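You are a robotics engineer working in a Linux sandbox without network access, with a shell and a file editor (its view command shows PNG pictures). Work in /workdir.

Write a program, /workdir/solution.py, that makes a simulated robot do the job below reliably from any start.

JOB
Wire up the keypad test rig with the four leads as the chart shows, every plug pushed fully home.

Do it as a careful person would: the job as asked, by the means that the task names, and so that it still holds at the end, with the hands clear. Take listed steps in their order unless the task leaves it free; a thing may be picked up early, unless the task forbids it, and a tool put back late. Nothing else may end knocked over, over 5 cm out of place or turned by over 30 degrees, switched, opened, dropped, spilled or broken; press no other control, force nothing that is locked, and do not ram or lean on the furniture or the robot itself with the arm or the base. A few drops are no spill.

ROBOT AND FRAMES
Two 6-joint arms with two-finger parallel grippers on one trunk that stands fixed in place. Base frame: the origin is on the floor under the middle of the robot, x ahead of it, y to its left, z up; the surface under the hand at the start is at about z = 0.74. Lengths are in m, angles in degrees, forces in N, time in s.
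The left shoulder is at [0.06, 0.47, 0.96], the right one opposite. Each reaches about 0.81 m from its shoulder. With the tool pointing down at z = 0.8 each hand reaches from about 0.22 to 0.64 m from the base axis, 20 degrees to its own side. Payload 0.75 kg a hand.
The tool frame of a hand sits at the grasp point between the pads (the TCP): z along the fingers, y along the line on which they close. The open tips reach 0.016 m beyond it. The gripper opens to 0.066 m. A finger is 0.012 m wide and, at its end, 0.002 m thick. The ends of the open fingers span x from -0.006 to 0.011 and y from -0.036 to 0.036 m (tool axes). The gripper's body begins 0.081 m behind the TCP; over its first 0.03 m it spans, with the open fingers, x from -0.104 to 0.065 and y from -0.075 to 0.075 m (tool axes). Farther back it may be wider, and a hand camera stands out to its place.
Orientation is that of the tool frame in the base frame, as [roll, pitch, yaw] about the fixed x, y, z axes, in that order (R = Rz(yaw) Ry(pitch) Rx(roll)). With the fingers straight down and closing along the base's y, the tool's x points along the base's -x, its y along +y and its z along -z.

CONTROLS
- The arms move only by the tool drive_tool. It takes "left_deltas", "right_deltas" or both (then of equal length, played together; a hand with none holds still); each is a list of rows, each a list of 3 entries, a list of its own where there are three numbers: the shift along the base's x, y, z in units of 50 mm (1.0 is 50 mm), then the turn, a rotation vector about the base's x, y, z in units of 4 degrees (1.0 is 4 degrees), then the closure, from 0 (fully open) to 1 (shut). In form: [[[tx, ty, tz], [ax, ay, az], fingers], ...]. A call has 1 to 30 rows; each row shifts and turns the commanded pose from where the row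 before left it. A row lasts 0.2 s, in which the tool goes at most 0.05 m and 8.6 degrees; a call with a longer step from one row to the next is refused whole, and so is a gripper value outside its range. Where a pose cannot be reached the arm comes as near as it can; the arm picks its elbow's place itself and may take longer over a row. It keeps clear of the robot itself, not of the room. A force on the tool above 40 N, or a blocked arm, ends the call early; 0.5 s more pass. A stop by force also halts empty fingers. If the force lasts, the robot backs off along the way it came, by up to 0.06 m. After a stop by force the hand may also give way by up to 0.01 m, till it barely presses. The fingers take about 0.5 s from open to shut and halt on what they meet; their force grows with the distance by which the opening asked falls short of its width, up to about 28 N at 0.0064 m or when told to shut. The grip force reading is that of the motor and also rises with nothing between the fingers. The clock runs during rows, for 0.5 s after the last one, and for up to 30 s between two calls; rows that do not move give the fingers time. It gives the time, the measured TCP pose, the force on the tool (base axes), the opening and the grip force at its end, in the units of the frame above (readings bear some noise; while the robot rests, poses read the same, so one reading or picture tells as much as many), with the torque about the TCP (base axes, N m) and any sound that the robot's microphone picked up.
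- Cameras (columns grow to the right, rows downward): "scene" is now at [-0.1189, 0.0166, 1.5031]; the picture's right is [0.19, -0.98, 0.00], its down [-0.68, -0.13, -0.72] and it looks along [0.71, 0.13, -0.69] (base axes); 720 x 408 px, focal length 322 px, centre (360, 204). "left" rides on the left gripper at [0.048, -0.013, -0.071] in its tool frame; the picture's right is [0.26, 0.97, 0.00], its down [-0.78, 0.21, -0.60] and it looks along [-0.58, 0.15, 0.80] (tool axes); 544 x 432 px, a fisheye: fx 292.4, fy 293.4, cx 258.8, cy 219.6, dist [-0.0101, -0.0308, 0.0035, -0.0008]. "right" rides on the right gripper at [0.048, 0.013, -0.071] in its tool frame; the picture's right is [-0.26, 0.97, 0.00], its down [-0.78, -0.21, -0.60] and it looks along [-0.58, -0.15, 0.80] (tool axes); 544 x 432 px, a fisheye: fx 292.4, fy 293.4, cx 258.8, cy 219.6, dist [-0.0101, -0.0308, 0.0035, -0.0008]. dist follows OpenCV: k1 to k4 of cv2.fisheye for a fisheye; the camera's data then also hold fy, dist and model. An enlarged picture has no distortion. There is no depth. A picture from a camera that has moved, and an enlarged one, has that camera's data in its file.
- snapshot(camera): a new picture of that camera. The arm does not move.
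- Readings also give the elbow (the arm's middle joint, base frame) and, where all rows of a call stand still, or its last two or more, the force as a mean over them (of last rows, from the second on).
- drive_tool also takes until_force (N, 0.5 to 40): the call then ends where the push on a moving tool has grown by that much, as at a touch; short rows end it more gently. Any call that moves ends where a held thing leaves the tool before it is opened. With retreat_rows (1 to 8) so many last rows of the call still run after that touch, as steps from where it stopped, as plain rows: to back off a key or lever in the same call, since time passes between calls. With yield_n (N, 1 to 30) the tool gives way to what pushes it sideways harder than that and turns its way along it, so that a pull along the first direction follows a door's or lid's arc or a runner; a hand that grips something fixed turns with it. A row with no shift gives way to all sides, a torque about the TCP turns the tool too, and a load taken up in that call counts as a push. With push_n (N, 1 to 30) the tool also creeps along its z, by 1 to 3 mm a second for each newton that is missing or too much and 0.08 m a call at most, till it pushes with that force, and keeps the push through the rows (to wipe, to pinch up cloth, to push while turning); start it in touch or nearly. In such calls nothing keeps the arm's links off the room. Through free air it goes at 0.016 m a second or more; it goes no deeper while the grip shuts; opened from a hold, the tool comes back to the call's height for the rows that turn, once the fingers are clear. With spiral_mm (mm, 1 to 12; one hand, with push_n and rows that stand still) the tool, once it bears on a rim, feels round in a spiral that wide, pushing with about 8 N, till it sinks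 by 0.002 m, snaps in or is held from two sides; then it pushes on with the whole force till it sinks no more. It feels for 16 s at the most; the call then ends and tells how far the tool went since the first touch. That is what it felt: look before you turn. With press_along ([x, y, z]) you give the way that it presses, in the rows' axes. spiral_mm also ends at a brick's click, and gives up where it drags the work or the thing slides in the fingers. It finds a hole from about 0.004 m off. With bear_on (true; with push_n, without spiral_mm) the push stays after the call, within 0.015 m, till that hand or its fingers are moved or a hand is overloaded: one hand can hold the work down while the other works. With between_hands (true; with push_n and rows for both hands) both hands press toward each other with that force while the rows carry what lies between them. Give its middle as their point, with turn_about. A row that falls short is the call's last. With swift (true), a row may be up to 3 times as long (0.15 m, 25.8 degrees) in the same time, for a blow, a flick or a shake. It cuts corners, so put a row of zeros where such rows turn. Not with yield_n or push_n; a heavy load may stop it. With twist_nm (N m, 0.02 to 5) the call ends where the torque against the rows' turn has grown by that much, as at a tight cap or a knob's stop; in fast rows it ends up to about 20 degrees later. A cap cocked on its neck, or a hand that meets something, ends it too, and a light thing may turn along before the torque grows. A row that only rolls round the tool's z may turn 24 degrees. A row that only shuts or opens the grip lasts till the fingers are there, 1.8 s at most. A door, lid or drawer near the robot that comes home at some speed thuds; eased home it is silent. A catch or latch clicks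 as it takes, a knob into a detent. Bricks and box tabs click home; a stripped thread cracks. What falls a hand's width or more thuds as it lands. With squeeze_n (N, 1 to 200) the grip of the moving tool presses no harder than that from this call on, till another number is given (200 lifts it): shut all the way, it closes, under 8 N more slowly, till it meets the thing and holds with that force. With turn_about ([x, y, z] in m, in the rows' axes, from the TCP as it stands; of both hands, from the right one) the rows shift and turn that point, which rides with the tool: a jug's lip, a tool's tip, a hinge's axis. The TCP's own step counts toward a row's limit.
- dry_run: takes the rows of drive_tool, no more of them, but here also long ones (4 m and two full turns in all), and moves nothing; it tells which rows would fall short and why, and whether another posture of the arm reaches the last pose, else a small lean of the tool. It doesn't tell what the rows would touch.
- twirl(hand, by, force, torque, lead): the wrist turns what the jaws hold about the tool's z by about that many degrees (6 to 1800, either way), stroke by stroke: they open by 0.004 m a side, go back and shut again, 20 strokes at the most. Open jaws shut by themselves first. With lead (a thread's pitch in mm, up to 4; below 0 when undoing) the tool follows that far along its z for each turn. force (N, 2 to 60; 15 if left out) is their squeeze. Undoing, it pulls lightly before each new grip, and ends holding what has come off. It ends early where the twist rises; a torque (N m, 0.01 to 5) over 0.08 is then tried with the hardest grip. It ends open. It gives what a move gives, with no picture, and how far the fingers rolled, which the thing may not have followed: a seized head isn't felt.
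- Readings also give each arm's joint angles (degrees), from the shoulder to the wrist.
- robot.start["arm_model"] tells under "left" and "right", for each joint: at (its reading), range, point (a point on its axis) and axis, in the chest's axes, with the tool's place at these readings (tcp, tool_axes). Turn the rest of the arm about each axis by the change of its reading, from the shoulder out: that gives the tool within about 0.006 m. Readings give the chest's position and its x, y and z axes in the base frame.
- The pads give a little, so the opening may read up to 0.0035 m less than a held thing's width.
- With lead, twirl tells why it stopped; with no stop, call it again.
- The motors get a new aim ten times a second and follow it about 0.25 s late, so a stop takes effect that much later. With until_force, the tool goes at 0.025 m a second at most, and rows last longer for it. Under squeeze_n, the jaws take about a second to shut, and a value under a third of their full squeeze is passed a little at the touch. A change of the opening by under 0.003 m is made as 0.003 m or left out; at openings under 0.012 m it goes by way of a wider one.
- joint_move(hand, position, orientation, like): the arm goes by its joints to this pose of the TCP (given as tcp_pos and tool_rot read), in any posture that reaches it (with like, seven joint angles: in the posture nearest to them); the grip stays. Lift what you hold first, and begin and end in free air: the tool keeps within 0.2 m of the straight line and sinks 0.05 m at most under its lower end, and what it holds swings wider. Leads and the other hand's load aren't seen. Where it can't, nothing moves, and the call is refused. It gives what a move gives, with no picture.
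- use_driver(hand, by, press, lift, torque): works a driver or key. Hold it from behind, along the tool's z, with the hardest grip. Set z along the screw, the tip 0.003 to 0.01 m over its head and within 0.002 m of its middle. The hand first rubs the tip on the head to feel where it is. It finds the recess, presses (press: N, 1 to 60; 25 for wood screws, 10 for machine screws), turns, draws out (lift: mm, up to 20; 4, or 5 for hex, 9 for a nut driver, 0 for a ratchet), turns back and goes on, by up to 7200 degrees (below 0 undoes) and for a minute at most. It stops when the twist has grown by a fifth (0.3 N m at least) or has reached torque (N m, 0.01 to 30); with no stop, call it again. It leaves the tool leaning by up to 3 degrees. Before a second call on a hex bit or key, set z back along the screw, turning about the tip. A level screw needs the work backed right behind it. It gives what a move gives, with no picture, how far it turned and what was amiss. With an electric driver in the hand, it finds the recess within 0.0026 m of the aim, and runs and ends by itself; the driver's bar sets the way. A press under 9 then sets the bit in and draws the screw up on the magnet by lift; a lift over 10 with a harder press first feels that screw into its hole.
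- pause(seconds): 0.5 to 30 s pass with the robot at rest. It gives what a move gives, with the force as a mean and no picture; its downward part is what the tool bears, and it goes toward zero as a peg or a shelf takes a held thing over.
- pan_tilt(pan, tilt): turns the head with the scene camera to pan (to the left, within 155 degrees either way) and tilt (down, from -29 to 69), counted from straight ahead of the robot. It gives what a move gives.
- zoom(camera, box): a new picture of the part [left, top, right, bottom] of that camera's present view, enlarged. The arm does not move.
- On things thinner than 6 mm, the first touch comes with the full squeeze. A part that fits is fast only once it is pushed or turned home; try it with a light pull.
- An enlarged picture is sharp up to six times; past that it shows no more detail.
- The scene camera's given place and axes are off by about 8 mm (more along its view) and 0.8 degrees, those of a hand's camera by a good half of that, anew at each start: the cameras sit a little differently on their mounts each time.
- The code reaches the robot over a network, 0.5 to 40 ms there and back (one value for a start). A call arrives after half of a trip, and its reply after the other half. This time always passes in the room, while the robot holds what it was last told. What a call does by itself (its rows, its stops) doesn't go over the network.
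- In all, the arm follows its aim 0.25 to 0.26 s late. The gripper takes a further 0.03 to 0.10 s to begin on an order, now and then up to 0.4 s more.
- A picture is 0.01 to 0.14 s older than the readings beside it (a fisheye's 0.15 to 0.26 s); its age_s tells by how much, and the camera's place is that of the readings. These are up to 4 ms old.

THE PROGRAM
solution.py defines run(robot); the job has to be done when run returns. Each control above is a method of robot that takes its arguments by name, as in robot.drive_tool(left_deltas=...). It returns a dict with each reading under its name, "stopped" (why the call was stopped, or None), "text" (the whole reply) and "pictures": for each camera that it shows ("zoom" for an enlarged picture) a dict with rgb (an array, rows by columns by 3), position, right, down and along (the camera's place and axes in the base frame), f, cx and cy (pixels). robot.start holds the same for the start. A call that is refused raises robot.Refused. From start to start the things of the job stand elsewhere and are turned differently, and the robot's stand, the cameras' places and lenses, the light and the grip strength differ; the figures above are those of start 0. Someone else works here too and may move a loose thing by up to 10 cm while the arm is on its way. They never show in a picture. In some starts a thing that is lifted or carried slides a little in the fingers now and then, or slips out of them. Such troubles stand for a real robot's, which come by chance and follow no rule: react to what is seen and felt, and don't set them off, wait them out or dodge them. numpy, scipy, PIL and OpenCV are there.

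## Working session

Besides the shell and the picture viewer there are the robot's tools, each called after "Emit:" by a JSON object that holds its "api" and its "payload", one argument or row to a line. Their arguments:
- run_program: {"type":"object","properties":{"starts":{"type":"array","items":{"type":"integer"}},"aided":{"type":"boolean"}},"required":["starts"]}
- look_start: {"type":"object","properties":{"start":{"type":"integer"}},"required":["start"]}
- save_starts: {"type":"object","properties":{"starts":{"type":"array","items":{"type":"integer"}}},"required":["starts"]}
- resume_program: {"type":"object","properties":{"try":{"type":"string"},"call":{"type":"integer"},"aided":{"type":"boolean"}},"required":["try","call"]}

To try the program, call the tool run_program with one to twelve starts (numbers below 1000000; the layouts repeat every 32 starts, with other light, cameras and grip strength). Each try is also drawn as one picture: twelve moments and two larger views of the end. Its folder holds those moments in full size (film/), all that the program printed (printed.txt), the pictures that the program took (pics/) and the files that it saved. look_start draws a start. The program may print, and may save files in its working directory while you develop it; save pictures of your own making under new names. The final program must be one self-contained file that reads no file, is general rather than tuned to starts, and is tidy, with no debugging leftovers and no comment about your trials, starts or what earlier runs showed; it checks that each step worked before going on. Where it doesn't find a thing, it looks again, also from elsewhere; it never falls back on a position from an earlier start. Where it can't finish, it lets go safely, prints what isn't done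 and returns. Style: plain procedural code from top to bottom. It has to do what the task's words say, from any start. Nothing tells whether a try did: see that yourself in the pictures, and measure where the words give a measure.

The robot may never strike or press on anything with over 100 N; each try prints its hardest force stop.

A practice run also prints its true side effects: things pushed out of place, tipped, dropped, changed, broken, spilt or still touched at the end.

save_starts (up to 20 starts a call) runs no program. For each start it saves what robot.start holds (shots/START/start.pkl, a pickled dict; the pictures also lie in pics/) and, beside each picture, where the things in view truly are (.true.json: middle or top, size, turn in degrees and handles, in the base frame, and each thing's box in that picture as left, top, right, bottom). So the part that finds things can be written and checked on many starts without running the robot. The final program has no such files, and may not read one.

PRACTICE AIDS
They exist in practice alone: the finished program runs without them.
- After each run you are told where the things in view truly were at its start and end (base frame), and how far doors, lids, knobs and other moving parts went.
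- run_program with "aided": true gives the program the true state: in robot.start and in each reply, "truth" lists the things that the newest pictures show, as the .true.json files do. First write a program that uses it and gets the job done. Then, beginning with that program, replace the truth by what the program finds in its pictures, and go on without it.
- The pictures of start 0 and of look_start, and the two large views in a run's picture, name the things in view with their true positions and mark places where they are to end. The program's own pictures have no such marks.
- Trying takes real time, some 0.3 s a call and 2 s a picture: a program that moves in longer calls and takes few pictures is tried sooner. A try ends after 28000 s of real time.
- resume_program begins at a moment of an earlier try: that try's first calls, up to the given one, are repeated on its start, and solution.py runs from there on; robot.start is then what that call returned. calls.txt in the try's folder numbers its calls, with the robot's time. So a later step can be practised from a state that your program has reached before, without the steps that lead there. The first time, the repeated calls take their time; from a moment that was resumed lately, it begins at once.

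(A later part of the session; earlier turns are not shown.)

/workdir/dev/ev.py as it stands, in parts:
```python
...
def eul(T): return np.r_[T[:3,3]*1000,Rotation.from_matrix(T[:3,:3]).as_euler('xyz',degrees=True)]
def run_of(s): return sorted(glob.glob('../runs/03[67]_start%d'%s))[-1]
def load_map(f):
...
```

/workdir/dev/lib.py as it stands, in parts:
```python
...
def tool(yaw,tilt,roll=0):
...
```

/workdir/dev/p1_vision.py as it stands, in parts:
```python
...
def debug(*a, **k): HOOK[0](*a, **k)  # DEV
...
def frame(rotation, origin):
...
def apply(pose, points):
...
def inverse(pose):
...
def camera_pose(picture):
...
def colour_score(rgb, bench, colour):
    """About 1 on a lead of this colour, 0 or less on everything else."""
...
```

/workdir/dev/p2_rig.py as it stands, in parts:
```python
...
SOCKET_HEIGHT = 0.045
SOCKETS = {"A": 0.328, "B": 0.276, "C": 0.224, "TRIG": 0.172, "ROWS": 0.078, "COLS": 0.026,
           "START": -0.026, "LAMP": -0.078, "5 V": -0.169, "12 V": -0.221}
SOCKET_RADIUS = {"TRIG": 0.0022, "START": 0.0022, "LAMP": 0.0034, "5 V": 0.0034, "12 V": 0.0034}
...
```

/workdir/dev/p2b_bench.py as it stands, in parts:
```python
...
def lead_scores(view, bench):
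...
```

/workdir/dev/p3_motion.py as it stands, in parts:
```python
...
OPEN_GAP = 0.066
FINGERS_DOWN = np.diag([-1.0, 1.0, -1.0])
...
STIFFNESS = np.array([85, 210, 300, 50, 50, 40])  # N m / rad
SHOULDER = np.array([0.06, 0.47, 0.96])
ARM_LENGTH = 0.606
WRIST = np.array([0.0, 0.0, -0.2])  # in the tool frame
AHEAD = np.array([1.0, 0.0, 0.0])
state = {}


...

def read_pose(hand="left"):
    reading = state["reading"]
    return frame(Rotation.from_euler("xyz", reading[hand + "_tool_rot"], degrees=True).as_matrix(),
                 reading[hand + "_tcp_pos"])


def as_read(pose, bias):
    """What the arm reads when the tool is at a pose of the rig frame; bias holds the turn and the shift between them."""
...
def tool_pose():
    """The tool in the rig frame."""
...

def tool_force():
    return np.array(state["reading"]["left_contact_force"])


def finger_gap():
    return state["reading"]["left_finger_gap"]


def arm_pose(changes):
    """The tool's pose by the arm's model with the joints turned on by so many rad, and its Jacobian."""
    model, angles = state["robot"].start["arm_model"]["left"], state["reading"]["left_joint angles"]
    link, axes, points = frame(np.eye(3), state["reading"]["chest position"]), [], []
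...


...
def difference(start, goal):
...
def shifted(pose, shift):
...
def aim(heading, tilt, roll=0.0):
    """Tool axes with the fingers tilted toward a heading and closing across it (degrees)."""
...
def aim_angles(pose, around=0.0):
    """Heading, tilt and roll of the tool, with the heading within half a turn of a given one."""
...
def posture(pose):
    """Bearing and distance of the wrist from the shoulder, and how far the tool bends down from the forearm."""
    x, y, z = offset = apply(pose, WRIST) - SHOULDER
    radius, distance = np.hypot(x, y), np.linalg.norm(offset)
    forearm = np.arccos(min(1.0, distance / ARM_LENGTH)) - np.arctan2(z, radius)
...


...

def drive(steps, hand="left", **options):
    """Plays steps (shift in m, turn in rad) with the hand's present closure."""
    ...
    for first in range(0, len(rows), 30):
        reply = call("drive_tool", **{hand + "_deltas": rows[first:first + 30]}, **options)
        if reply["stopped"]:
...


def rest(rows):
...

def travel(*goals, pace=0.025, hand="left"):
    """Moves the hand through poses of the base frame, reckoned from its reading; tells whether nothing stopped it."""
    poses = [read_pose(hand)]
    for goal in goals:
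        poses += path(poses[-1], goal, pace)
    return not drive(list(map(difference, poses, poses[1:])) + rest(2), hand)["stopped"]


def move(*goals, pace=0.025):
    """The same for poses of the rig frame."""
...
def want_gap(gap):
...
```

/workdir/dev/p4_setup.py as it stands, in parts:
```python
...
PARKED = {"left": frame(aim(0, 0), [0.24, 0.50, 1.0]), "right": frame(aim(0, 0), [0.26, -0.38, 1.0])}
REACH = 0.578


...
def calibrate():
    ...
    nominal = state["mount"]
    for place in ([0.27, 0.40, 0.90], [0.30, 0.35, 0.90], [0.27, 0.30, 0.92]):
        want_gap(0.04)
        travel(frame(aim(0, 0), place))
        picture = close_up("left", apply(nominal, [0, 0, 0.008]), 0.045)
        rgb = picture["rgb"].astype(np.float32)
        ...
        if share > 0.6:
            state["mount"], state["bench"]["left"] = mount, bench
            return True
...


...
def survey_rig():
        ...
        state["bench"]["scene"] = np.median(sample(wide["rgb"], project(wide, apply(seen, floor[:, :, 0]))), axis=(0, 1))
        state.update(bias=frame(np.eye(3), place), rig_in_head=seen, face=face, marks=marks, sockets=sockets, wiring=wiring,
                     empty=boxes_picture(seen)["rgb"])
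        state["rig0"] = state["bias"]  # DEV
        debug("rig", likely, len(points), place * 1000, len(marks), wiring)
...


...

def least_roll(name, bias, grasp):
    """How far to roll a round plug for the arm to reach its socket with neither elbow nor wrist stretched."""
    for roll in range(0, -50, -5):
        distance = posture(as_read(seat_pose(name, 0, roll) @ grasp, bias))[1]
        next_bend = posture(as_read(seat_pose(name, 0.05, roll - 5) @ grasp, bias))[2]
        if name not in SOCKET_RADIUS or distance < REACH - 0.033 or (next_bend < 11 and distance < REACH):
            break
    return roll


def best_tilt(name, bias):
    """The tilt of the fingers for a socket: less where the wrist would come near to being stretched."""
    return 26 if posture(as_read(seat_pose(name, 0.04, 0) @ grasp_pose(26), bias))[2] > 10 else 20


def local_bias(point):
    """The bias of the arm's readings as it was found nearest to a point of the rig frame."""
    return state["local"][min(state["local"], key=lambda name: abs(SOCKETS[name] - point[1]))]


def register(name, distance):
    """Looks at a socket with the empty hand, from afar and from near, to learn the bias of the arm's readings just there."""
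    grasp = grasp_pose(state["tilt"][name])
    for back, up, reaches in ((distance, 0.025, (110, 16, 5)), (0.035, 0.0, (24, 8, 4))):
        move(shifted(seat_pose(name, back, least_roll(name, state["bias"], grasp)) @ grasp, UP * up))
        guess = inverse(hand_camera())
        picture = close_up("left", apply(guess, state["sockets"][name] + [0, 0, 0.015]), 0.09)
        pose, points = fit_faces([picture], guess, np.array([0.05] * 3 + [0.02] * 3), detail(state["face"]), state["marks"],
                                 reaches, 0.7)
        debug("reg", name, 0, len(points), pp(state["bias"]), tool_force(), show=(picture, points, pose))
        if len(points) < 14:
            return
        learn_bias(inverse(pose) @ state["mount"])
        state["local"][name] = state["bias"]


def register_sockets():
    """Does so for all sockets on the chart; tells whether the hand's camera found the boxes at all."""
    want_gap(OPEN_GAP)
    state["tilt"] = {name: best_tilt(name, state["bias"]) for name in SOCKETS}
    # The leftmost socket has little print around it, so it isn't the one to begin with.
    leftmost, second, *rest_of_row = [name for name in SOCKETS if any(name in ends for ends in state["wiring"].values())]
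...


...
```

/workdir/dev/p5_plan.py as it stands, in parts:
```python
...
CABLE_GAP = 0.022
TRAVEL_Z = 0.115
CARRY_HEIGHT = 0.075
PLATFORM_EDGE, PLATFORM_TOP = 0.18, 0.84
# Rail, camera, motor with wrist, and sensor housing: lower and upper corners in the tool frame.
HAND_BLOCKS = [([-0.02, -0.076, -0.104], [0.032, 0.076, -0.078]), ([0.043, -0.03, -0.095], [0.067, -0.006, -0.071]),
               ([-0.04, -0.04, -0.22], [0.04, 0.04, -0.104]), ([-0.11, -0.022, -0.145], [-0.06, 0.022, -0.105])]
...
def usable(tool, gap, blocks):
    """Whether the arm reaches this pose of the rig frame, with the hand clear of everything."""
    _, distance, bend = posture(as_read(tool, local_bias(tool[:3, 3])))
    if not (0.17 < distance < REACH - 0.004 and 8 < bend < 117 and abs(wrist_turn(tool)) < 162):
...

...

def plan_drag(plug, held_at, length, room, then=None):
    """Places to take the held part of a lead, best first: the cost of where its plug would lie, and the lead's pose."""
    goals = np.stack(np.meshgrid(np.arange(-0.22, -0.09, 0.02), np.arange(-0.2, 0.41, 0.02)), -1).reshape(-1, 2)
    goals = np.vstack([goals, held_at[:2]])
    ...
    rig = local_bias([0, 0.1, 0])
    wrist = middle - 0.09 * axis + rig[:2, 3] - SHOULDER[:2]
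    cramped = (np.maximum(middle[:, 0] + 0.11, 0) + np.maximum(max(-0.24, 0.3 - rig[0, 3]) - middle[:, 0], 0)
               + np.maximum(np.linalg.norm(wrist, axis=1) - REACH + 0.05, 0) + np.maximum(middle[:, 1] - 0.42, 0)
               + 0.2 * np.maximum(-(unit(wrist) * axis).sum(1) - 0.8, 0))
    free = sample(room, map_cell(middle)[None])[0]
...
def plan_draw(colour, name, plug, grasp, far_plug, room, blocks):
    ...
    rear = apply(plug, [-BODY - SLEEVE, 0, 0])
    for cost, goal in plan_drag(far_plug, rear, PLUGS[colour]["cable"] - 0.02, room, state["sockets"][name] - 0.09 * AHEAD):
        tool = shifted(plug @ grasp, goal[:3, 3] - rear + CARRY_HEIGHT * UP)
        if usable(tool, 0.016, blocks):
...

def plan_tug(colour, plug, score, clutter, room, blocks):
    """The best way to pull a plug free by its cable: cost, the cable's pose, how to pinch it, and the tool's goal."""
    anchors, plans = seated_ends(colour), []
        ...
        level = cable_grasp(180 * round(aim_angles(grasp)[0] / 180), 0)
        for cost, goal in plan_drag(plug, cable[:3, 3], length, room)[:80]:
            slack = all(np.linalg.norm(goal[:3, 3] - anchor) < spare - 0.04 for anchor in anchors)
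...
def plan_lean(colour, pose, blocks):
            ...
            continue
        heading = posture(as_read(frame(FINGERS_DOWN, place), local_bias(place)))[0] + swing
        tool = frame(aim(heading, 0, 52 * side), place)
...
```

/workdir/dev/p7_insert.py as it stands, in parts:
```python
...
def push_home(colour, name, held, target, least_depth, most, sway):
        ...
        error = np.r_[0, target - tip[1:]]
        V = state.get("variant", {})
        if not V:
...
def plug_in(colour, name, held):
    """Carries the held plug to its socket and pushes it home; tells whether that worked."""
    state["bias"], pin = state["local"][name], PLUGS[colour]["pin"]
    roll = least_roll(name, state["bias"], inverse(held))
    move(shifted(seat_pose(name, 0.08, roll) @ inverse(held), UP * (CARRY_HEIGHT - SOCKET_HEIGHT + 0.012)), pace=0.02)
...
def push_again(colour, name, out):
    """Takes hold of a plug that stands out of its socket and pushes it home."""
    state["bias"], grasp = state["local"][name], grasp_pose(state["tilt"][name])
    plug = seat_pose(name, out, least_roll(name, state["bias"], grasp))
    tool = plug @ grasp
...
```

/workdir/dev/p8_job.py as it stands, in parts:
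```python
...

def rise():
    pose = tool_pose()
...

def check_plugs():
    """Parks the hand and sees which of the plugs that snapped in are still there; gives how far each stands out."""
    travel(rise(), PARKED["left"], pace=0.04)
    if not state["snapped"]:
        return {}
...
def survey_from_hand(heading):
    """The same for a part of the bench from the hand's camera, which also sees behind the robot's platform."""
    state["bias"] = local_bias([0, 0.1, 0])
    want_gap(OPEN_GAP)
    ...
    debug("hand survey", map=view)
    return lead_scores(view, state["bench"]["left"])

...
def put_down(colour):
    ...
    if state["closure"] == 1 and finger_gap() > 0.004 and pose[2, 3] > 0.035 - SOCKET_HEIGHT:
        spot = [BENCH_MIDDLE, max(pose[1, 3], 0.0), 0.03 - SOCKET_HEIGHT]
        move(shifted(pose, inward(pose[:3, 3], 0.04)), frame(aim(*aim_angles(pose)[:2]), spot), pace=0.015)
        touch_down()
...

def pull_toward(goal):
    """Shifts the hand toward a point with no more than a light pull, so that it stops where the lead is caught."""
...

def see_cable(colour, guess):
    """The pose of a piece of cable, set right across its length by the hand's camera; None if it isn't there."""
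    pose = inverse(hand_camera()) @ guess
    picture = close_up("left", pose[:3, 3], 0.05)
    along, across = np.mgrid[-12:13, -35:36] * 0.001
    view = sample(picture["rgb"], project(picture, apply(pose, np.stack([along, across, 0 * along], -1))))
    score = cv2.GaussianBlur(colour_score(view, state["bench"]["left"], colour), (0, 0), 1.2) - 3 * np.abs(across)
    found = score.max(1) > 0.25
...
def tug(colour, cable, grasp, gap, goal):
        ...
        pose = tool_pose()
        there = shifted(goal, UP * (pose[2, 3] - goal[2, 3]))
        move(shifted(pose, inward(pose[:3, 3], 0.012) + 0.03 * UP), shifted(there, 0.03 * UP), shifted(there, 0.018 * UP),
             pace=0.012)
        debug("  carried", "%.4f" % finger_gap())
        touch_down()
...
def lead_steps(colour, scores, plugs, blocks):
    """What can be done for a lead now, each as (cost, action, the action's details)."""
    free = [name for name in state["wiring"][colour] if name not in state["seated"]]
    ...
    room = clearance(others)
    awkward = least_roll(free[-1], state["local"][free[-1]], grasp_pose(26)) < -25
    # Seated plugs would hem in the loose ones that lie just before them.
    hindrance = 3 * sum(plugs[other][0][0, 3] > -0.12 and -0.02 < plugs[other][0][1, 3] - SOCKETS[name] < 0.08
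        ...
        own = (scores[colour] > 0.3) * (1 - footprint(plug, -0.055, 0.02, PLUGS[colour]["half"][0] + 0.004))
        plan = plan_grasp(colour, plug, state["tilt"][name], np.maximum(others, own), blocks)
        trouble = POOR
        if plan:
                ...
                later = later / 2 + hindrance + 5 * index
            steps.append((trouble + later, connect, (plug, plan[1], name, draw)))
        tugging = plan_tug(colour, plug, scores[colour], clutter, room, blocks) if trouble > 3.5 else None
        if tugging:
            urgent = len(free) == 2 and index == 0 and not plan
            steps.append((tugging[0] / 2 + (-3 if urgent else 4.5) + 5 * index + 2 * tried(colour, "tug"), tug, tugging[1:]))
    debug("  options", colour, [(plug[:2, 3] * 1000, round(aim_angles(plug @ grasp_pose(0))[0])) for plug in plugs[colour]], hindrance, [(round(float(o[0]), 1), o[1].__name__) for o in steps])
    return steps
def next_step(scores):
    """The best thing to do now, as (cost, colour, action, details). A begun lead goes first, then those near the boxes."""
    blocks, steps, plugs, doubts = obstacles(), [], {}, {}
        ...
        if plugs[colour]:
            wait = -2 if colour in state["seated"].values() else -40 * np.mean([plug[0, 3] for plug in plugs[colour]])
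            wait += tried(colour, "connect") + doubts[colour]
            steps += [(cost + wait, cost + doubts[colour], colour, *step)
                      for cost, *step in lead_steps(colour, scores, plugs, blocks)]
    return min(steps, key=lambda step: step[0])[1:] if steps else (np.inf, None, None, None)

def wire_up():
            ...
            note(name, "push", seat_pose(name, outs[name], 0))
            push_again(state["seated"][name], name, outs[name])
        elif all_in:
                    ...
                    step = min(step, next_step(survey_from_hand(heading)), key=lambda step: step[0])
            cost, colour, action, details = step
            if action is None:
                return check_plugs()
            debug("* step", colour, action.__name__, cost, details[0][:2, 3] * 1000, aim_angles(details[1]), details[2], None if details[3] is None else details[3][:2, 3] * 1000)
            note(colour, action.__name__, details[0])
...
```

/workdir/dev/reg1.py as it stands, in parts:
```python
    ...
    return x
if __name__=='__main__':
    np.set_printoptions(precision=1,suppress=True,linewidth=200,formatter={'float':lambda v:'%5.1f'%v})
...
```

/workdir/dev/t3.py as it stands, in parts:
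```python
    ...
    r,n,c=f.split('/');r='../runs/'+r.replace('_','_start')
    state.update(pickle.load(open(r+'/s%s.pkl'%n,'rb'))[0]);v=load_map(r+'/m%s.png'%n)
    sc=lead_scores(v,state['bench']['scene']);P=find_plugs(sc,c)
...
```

```bash
cd /workdir/dev; mkdir -p old9; cp p*.py old9/; python - <<'E'
import re
def sub(f,*pairs):
    s=open(f).read()
    for a,b in pairs:
        assert s.count(a)>=1,(f,a)
        s=s.replace(a,b)
    open(f,'w').write(s)
sub('p3_motion.py',
('SHOULDER = np.array([0.06, 0.47, 0.96])\n','SHOULDERS = {"left": np.array([0.06, 0.47, 0.96]), "right": np.array([0.06, -0.47, 0.96])}\n'),
('state = {}\n','''# All that is known so far; the entries named in OWN are those of the hand in use.
OWN = ("hand", "closure", "mount", "bias", "local")
state = {}


def use_hand(hand):
    """Makes this the hand that moves, readings and plans refer to."""
    state["hands"][state["hand"]] = {key: state[key] for key in OWN}
    state.update(state["hands"][hand])
'''),
('''def read_pose(hand="left"):
    reading = state["reading"]
    return frame(Rotation.from_euler("xyz", reading[hand + "_tool_rot"], degrees=True).as_matrix(),
                 reading[hand + "_tcp_pos"])
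''','''def read(name):
    return state["reading"][state["hand"] + "_" + name]


def read_pose():
    return frame(Rotation.from_euler("xyz", read("tool_rot"), degrees=True).as_matrix(), read("tcp_pos"))
'''),
('''def tool_force():
    return np.array(state["reading"]["left_contact_force"])
''','''def tool_force(): return np.array(read("contact_force"))  # DEV
'''),
('return state["reading"]["left_finger_gap"]','return read("finger_gap")'),
('state["robot"].start["arm_model"]["left"], state["reading"]["left_joint angles"]','state["robot"].start["arm_model"][state["hand"]], read("joint angles")'),
('apply(pose, WRIST) - SHOULDER\n','apply(pose, WRIST) - SHOULDERS[state["hand"]]\n'),
('def drive(steps, hand="left", **options):','def drive(steps, **options):'),
('{hand + "_deltas"','{state["hand"] + "_deltas"'),
('def travel(*goals, pace=0.025, hand="left"):','def travel(*goals, pace=0.025):'),
('poses = [read_pose(hand)]','poses = [read_pose()]'),
('+ rest(2), hand)["stopped"]','+ rest(2))["stopped"]'),
)
s=open('p4_setup.py').read()
tail=s[s.index('def register_sockets():'):]
sub('p4_setup.py',
('REACH = 0.578\n','''OVER_BENCH = {"left": 0.35, "right": -0.1}  # y at which a hand has the bench below it
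REACH = 0.578
TRAVEL_Z = 0.115
'''),
('''    for place in ([0.27, 0.40, 0.90], [0.30, 0.35, 0.90], [0.27, 0.30, 0.92]):
        want_gap(0.04)
        travel(frame(aim(0, 0), place))
        picture = close_up("left", ''','''    for x, aside, z in ((0.27, 0.05, 0.90), (0.30, 0.0, 0.90), (0.27, -0.05, 0.92)):
        want_gap(0.04)
        travel(frame(aim(0, 0), [x, OVER_BENCH[state["hand"]] + aside, z]))
        picture = close_up(state["hand"], '''),
('state["mount"], state["bench"]["left"] = mount, bench','state["mount"], state["bench"][state["hand"]] = mount, bench'),
('''state.update(bias=frame(np.eye(3), place), rig_in_head=seen, face=face, marks=marks, sockets=sockets, wiring=wiring,
                     empty=boxes_picture(seen)["rgb"])
        state["rig0"] = state["bias"]  # DEV''','''state.update(rig_place=place, rig_in_head=seen, face=face, marks=marks, sockets=sockets, wiring=wiring,
                     empty=boxes_picture(seen)["rgb"])
        state["rig0"] = frame(np.eye(3), place)  # DEV'''),
('''def least_roll(name, bias, grasp):
    """How far to roll a round plug for the arm to reach its socket with neither elbow nor wrist stretched."""
    for roll in range(0, -50, -5):
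        distance = posture(as_read(seat_pose(name, 0, roll) @ grasp, bias))[1]
        next_bend = posture(as_read(seat_pose(name, 0.05, roll - 5) @ grasp, bias))[2]
        if name not in SOCKET_RADIUS or distance < REACH - 0.033 or (next_bend < 11 and distance < REACH):
            break
    return roll


def best_tilt(name, bias):
    """The tilt of the fingers for a socket: less where the wrist would come near to being stretched."""
    return 26 if posture(as_read(seat_pose(name, 0.04, 0) @ grasp_pose(26), bias))[2] > 10 else 20


def local_bias(point):
    """The bias of the arm's readings as it was found nearest to a point of the rig frame."""
    return state["local"][min(state["local"], key=lambda name: abs(SOCKETS[name] - point[1]))]
''','''def local_bias(point):
    """The bias of the arm's readings as it was found nearest to a point of the rig frame."""
    name = min(state["local"], key=lambda name: abs(SOCKETS[name] - point[1]), default=None)
    return state["local"][name] if name else frame(np.eye(3), state["rig_place"])


def posture_at(tool):
    """The arm's posture for a pose of the rig frame."""
    return posture(as_read(tool, local_bias(tool[:3, 3])))


def least_roll(name, grasp):
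    """How far to roll a round plug for the arm to reach its socket with neither elbow nor wrist stretched."""
    step = -5 if state["hand"] == "left" else 5
    for roll in range(0, 10 * step, step):
        distance = posture_at(seat_pose(name, 0, roll) @ grasp)[1]
        next_bend = posture_at(seat_pose(name, 0.05, roll + step) @ grasp)[2]
        if name not in SOCKET_RADIUS or distance < REACH - 0.033 or (next_bend < 11 and distance < REACH):
            break
    return roll


def best_tilt(name):
    """The tilt of the fingers for a socket: less where the wrist would come near to being stretched."""
    return 26 if posture_at(seat_pose(name, 0.04, 0) @ grasp_pose(26))[2] > 10 else 20
'''),
('''    grasp = grasp_pose(state["tilt"][name])
    for back, up, reaches in ((distance, 0.025, (110, 16, 5)), (0.035, 0.0, (24, 8, 4))):
        move(shifted(seat_pose(name, back, least_roll(name, state["bias"], grasp)) @ grasp, UP * up))
''','''    grasp = grasp_pose(best_tilt(name))
    for back, up, reaches in ((distance, 0.025, (110, 16, 5)), (0.035, 0.0, (24, 8, 4))):
        move(shifted(seat_pose(name, back, least_roll(name, grasp)) @ grasp, UP * up))
'''),
('picture = close_up("left", apply(guess, state["sockets"]','picture = close_up(state["hand"], apply(guess, state["sockets"]'),
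('''        state["local"][name] = state["bias"]
''','''        state["local"][name], state["hand_for"][name] = state["bias"], state["hand"]
'''),
(tail,'''def park():
    """Takes the hand up and then out of the view of the head's camera."""
    pose = read_pose()
    if np.linalg.norm(difference(pose, PARKED[state["hand"]])[:3]) > 0.03:
        travel(shifted(pose, UP * max(0.0, TRAVEL_Z - tool_pose()[2, 3])), PARKED[state["hand"]], pace=0.04)


def take_on(hand, names, farthest):
    """Gets a hand ready for those of these sockets that have none yet and need its wrist no farther out than this."""
    use_hand(hand)
    if all(name in state["hand_for"] for name in names) or not (hand in state["bench"] or calibrate()):
        return
    want_gap(OPEN_GAP)
    for distance, name in itertools.product((0.08, 0.1, 0.12), names):
        if name not in state["hand_for"] and posture_at(seat_pose(name, 0, 0) @ grasp_pose(26))[1] < farthest:
            state["bias"] = local_bias(state["sockets"][name])
            register(name, distance)
    if state["local"]:
        move(shifted(tool_pose(), [-0.06, 0, 0.12]))
    park()


def begin(robot):
    """Parks both hands, makes out the rig and shares its sockets out to the hands; tells whether that worked."""
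    state.clear()
    state.update(robot=robot, reading=robot.start, lens=dict(robot.start["pictures"]), bench={}, hands={}, hand_for={},
                 snapped={}, seated={}, tried=[])
    for hand in SHOULDERS:
        state.update(hand=hand, closure=0.0, bias=np.eye(4), local={})
        state["mount"] = inverse(camera_pose(state["lens"][hand])) @ read_pose()
        state["hands"][hand] = {key: state[key] for key in OWN}
    for hand in ("right", "left"):
        use_hand(hand)
        park()
    if not survey_rig():
        return False
    # The leftmost socket has little print around it, so it isn't the one to begin with.
    names = [name for name in SOCKETS if any(name in ends for ends in state["wiring"].values())]
    names[:2] = names[1::-1]
    for hand, farthest in (("left", 0.662), ("right", 0.62), ("left", 0.7)):
        take_on(hand, names, farthest)
    state["hand_for"] = {name: state["hand_for"].get(name, "left") for name in names}
    return bool(state["local"])
'''),
)
sub('p5_plan.py',
('TRAVEL_Z = 0.115\n',''),
('([0.043, -0.03, -0.095], [0.067, -0.006, -0.071])','([0.043, -0.03, -0.095], [0.067, 0.03, -0.071])'),
('_, distance, bend = posture(as_read(tool, local_bias(tool[:3, 3])))','_, distance, bend = posture_at(tool)'),
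('''def plan_drag(plug, held_at, length, room, then=None):
    """Places to take the held part of a lead, best first: the cost of where its plug would lie, and the lead's pose."""
    goals = np.stack(np.meshgrid(np.arange(-0.22, -0.09, 0.02), np.arange(-0.2, 0.41, 0.02)), -1).reshape(-1, 2)''',
'''def plan_drag(plug, name, held_at, length, room, then=None):
    """Places to take the held part of a lead, best first: how ill its plug would lie for a socket, and the lead's pose."""
    goals = np.stack(np.meshgrid(np.arange(-0.22, -0.09, 0.02), np.arange(-0.3, 0.41, 0.02)), -1).reshape(-1, 2)'''),
('- SHOULDER[:2]','- SHOULDERS[state["hand_for"][name]][:2]'),
('''+ np.maximum(middle[:, 1] - 0.42, 0)
''','''+ np.maximum(np.abs(middle[:, 1] - 0.05) - 0.37, 0)
'''),
('''    for cost, goal in plan_drag(far_plug, rear, PLUGS[colour]["cable"] - 0.02, room, state["sockets"][name] - 0.09 * AHEAD):
''','''    far_end, = set(state["wiring"][colour]) - {name}
    then = state["sockets"][name] - 0.09 * AHEAD
    for cost, goal in plan_drag(far_plug, far_end, rear, PLUGS[colour]["cable"] - 0.02, room, then):
'''),
('def plan_tug(colour, plug, score,','def plan_tug(colour, name, plug, score,'),
('''    """The best way to pull a plug free by its cable: cost, the cable's pose, how to pinch it, and the tool's goal."""''',
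'''    """The best way to pull a plug free by its cable: cost, the cable's pose, how to pinch it, and the tool's goal."""'''),
('plan_drag(plug, cable[:3, 3], length, room)[:80]','plan_drag(plug, name, cable[:3, 3], length, room)[:80]'),
('heading = posture(as_read(frame(FINGERS_DOWN, place), local_bias(place)))[0] + swing','heading = posture_at(frame(FINGERS_DOWN, place))[0] + swing'),
)
sub('p6_plug.py',('close_up("left",','close_up(state["hand"],'),('state["bench"]["left"]','state["bench"][state["hand"]]'))
sub('p7_insert.py',
('''    state["bias"], pin = state["local"][name], PLUGS[colour]["pin"]
    roll = least_roll(name, state["bias"], inverse(held))''','''    state["bias"], pin = local_bias(state["sockets"][name]), PLUGS[colour]["pin"]
    roll = least_roll(name, inverse(held))'''),
('''    state["bias"], grasp = state["local"][name], grasp_pose(state["tilt"][name])
    plug = seat_pose(name, out, least_roll(name, state["bias"], grasp))''','''    state["bias"], grasp = local_bias(state["sockets"][name]), grasp_pose(best_tilt(name))
    plug = seat_pose(name, out, least_roll(name, grasp))'''),
('state.get("variant", {})','state.get("variant", dict(up=0.0005, band=0.0003, follow=0.4))'),
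)
s=open('p8_job.py').read()
sub('p8_job.py',
(s[s.index('def rise():'):s.index('def check_plugs')],''),
('''    travel(rise(), PARKED["left"], pace=0.04)
''','''    park()
'''),
('''    """The same for a part of the bench from the hand's camera, which also sees behind the robot's platform."""
''','''    """The same for a part of the bench from the left hand's camera, which also sees behind the robot's platform."""
    use_hand("left")
'''),
('close_up("left",','close_up(state["hand"],'),
('colour_score(view, state["bench"]["left"], colour)','colour_score(view, state["bench"][state["hand"]], colour)'),
('''        spot = [BENCH_MIDDLE, max(pose[1, 3], 0.0), 0.03 - SOCKET_HEIGHT]
''','''        aside = max(pose[1, 3], 0.0) if state["hand"] == "left" else min(pose[1, 3], -0.2)
        spot = [BENCH_MIDDLE, aside, 0.03 - SOCKET_HEIGHT]
'''),
(s[s.index('def pull_toward'):s.index('def see_cable')],'''def pull_toward(goal, force):
    """Leads the hand toward a pose with no more than this pull, so that it stops where the lead is caught."""
    for _ in range(9):
        way = difference(read_pose(), as_read(goal, state["bias"]))
        distance = np.linalg.norm(way[:3])
        if distance < 0.015:
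            return
        rows = min(int(distance / 0.004), 20)
        turning = np.r_[0, 0, 0, way[3:] * min(1.0, 0.06 / distance) / rows]
        reply = drive([turning] * rows, push_n=force, press_along=unit(way[:3]).tolist())
        left = np.linalg.norm(difference(tool_pose(), goal)[:3])
        debug("  pull", distance * 1000, (goal - tool_pose())[:3, 3] * 1000, aim_angles(tool_pose()), tool_force())
        if reply["stopped"] or left > distance - min(distance / 4, 0.015):
            return


def connect(colour, plug, grasp, name, draw):
    """Takes a plug from the bench to its socket, by way of a pose that draws the lead's other plug into the open."""
    held = pick_plug(colour, plug, grasp)
    if well_held(held) and draw is not None:
        pull_toward(frame(tool_pose()[:3, :3], draw[:3, 3]), 6)
    if not (well_held(held) and holds(colour) and plug_in(colour, name, held)):
        debug("* FAILED")
        put_down(colour)


'''),
('''        there = shifted(goal, UP * (pose[2, 3] - goal[2, 3]))
        move(shifted(pose, inward(pose[:3, 3], 0.012) + 0.03 * UP), shifted(there, 0.03 * UP), shifted(there, 0.018 * UP),
             pace=0.012)
''','''        if move(shifted(pose, inward(pose[:3, 3], 0.012) + 0.03 * UP), pace=0.012):
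            pull_toward(shifted(goal, UP * (pose[2, 3] + 0.03 - goal[2, 3])), min(5 + 2 * tried(colour, "tug"), 15))
            move(shifted(tool_pose(), -0.012 * UP), pace=0.012)
'''),
('"""What can be done for a lead now, each as (cost, action, the action\'s details)."""','"""What can be done for a lead now, each as (cost, hand, action, the action\'s details)."""'),
('''    awkward = least_roll(free[-1], state["local"][free[-1]], grasp_pose(26)) < -25
''','''    use_hand(state["hand_for"][free[-1]])
    awkward = abs(least_roll(free[-1], grasp_pose(26))) > 25
'''),
('''        plan = plan_grasp(colour, plug, state["tilt"][name], np.maximum(others, own), blocks)
''','''        use_hand(state["hand_for"][name])
        plan = plan_grasp(colour, plug, best_tilt(name), np.maximum(others, own), blocks)
'''),
('steps.append((trouble + later, connect,','steps.append((trouble + later, state["hand"], connect,'),
('''        tugging = plan_tug(colour, plug, scores[colour], clutter, room, blocks) if trouble > 3.5 else None
        if tugging:
            urgent = len(free) == 2 and index == 0 and not plan
            steps.append((tugging[0] / 2 + (-3 if urgent else 4.5) + 5 * index + 2 * tried(colour, "tug"), tug, tugging[1:]))
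''','''        for hand in sorted({"left", state["hand"]}) if trouble > 3.5 else []:
            use_hand(hand)
            tugging = plan_tug(colour, name, plug, scores[colour], clutter, room, blocks)
            if tugging:
                urgent = len(free) == 2 and index == 0 and not plan
                cost = tugging[0] / 2 + (-3 if urgent else 4.5) + 5 * index + 2 * tried(colour, "tug")
                steps.append((cost, hand, tug, tugging[1:]))
'''),
('[(round(float(o[0]), 1), o[1].__name__) for o in steps]','[(round(float(o[0]), 1), o[1][0] + "-" + o[2].__name__) for o in steps]'),
('as (cost, colour, action, details)','as (cost, colour, hand, action, details)'),
('''            wait = -2 if colour in state["seated"].values() else -40 * np.mean([plug[0, 3] for plug in plugs[colour]])
''','''            begun = colour in state["seated"].values() or tried(colour, "tug")
            wait = -2 if begun else -40 * np.mean([plug[0, 3] for plug in plugs[colour]])
'''),
('(np.inf, None, None, None)','(np.inf, None, None, None, None)'),
('''            push_again(state["seated"][name]''','''            use_hand(state["hand_for"][name])
            push_again(state["seated"][name]'''),
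('''            cost, colour, action, details = step
            if action is None:
                return check_plugs()
            debug("* step", colour, action.__name__, cost,''','''            _, colour, hand, action, details = step
            if hand != "left":
                use_hand("left")
                park()
            if action is None:
                return check_plugs()
            use_hand(hand)
            debug("* step", colour, action.__name__, hand, step[0],'''),
)
E
python names.py; cat > t2.py <<'E'
from ev import *
import time
J.HOOK[0]=lambda *a,**k:print(*a)
def load_state(f):
    state.clear();state.update(pickle.load(open(f,'rb'))[0])
    if 'hands' not in state:
        state['hand']='left';state['rig_place']=state['rig0'][:3,3]
        state['hands']={'right':dict(hand='right',closure=0,mount=state['mount'],bias=state['bias'],local={'5 V':state['local']['5 V']})}
        state['hand_for']={n:'left' for n in state['local']}
        if posture_at(seat_pose('5 V',0,0)@grasp_pose(26))[1]>0.662: state['hand_for']['5 V']='right';del state['local']['5 V']
if __name__=='__main__':
  for f in sys.argv[1:]:
    r,n=f.split('/');r='../runs/'+r.replace('_','_start')
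    load_state(r+'/s%s.pkl'%n);print('==',f)
    t=time.time();cost,colour,hand,action,d=next_step(lead_scores(load_map(r+'/m%s.png'%n),state['bench']['scene']))
    print('  ->',colour,hand,action.__name__,'%.1f'%cost,d[0][:2,3]*1000,aim_angles(d[1]),d[2],None if d[3] is None else d[3][:2,3]*1000,'%.1fs'%(time.time()-t))
E
python t2.py 069_{74,76,79,96,97,98,101}/017 069_99/021 2>&1 | sed 's/array//g' | grep -v "options [gb]"
```

```text
shadow learn_bias read
== 069_74/017
  options red [(([-45.0, 136.8]), 85), (([-111.8, -249.0]), -95)] 0 [(13.6, 'l-connect'), (5.8, 'l-tug'), (10.5, 'r-connect')]
  options yellow [(([-118.6, 229.5]), 82), (([-48.9, -258.3]), -80)] 6 [(7.8, 'l-connect'), (11.0, 'l-tug')]
  -> red left tug 5.8 [-58.2  39.9] [  0.0  22.0 -12.0] 0.022 [-221.1 -60.8] 2.8s
== 069_76/017
  options red [(([-136.2, 115.8]), 101), (([-111.2, -274.2]), -90)] 0 [(11.3, 'l-connect'), (5.1, 'l-tug'), (6.5, 'r-connect')]
  options yellow [(([-134.6, 202.3]), 83), (([-175.0, -297.9]), -90)] 3 [(3.4, 'l-connect'), (10.2, 'l-tug')]
  -> green left connect 1.7 [-104.6 210.3] [  0.0  26.0   0.0] TRIG [-221.5 397.2] 2.6s
== 069_79/017
  options red [(([-21.0, 189.9]), 81), (([-29.4, -202.6]), -84)] 0 [(-1.2, 'l-tug'), (13.0, 'l-tug'), (11.2, 'r-tug')]
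  options yellow [(([-154.6, 376.9]), 90), (([-124.9, -124.1]), -84)] 3 [(3.1, 'l-connect'), (8.6, 'l-connect')]
  -> red left tug -1.2 [-33.4 112.9] [-40.0  22.0 -12.0] 0.032 [-163.3 241.7] 2.7s
== 069_96/017
  options red [(([-49.9, 179.6]), 91), (([-32.1, -212.9]), -86)] 0 [(10.2, 'l-connect'), (12.2, 'l-tug'), (11.3, 'r-tug')]
  options yellow [(([-75.3, 393.0]), 80), (([-125.2, -105.5]), -90)] 0 [(1.6, 'l-connect'), (16.5, 'l-connect'), (10.0, 'l-tug')]
  -> yellow left connect 1.6 [-75.3 393.0] [  0.0  26.0  -8.0] C [-98.6 397.3] 2.7s
== 069_97/017
  options red [(([-63.6, 164.1]), 94), (([-25.8, -226.6]), -81)] 0 [(10.6, 'l-connect'), (11.6, 'l-tug'), (11.1, 'r-tug')]
  options yellow [(([-125.3, 268.2]), 96), (([-60.6, -229.3]), -80)] 0 [(3.7, 'l-connect'), (10.0, 'l-tug')]
  -> yellow left connect 3.7 [-125.3 268.2] [  0.0  26.0   0.0] C [-221.9 417.2] 2.6s
== 069_98/017
  options red [(([-71.9, 252.6]), 94), (([-24.7, -136.3]), -80)] 0 [(12.6, 'l-connect'), (11.3, 'l-tug'), (11.5, 'r-tug')]
  options yellow [(([-15.1, 215.8]), 80), (([-90.6, -278.7]), -90)] 3 [(-1.5, 'l-tug'), (11.3, 'l-tug')]
  -> yellow left tug -1.5 [-39.7 100.5] [-20.0  22.0 -12.0] 0.027 [-221.4 160.1] 2.8s
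== 069_101/017
  options red [(([-93.1, 158.8]), 85), (([-126.3, -232.4]), -93)] 0 [(1.1, 'l-connect'), (5.7, 'r-connect')]
  options yellow [(([-33.8, 257.3]), 85), (([-63.5, -243.4]), -90)] 0 [(-1.4, 'l-tug'), (11.4, 'l-tug')]
  -> yellow left tug -1.4 [-40.4 199.7] [-40.0  22.0 -12.0] 0.032 [-161.4 200.0] 2.7s
== 069_99/021
  options red [(([-80.4, 295.2]), 90), (([-57.4, -97.2]), -81)] 0 [(3.1, 'l-connect'), (11.0, 'l-connect'), (11.0, 'l-tug')]
  options yellow [(([-163.6,  50.4]), 76), (([-72.3, -286.6]), -120)] 6 [(7.5, 'l-connect'), (14.0, 'l-tug')]
  -> green left connect 0.4 [-104.5 228.6] [  0.0  20.0   0.0] TRIG [-200.0 319.1] 2.7s
```

```bash
cd /workdir/dev; ls; wc -l p*.py; cat names.py; python names.py
```

```text
__pycache__
a.py
ba0.py
build.py
built_068.txt
dbg.py
devsol.py
ev.py
exp.py
kin.py
lib.py
names.py
old
old2
old3
old4
old5
old6
old7
old8
old9
p1_vision.py
p2_rig.py
p2b_bench.py
p3_motion.py
p4_setup.py
p5_plan.py
p6_plug.py
p7_insert.py
p8_job.py
p9_run.py
q.pkl
q.py
q2.py
q3.pkl
q3.py
r1.py
reg0.py
reg1.py
s.sh
st.py
t.py
t2.py
t3.py
u.py
viz.py
watch.py
wig.py
x1.py
  221 p1_vision.py
  180 p2_rig.py
   78 p2b_bench.py
  175 p3_motion.py
  170 p4_setup.py
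  226 p5_plan.py
   88 p6_plug.py
  161 p7_insert.py
  309 p8_job.py
   17 p9_run.py
 1625 total
import ast,glob,builtins,importlib,sys
sys.path.insert(0,'/workdir/dev')
for f in sorted(glob.glob('/workdir/dev/p[0-9]*.py')):
    m=importlib.import_module(f.split('/')[-1][:-3]);t=ast.parse(open(f).read())
    for fn in [n for n in t.body if isinstance(n,ast.FunctionDef)]:
        loc={n.id for n in ast.walk(fn) if isinstance(n,ast.Name) and isinstance(n.ctx,ast.Store)}|{n.arg for n in ast.walk(fn) if isinstance(n,ast.arg)}|{n.name for n in ast.walk(fn) if isinstance(n,ast.FunctionDef)}|{n.name for n in ast.walk(fn) if isinstance(n,ast.ExceptHandler)}
        for n in ast.walk(fn):
            if isinstance(n,ast.Name) and n.id not in loc and not hasattr(m,n.id) and not hasattr(builtins,n.id): print(f,fn.name,n.id)
            if isinstance(n,ast.Name) and isinstance(n.ctx,ast.Store) and callable(getattr(m,n.id,None)): print('shadow',fn.name,n.id)
shadow learn_bias read
```

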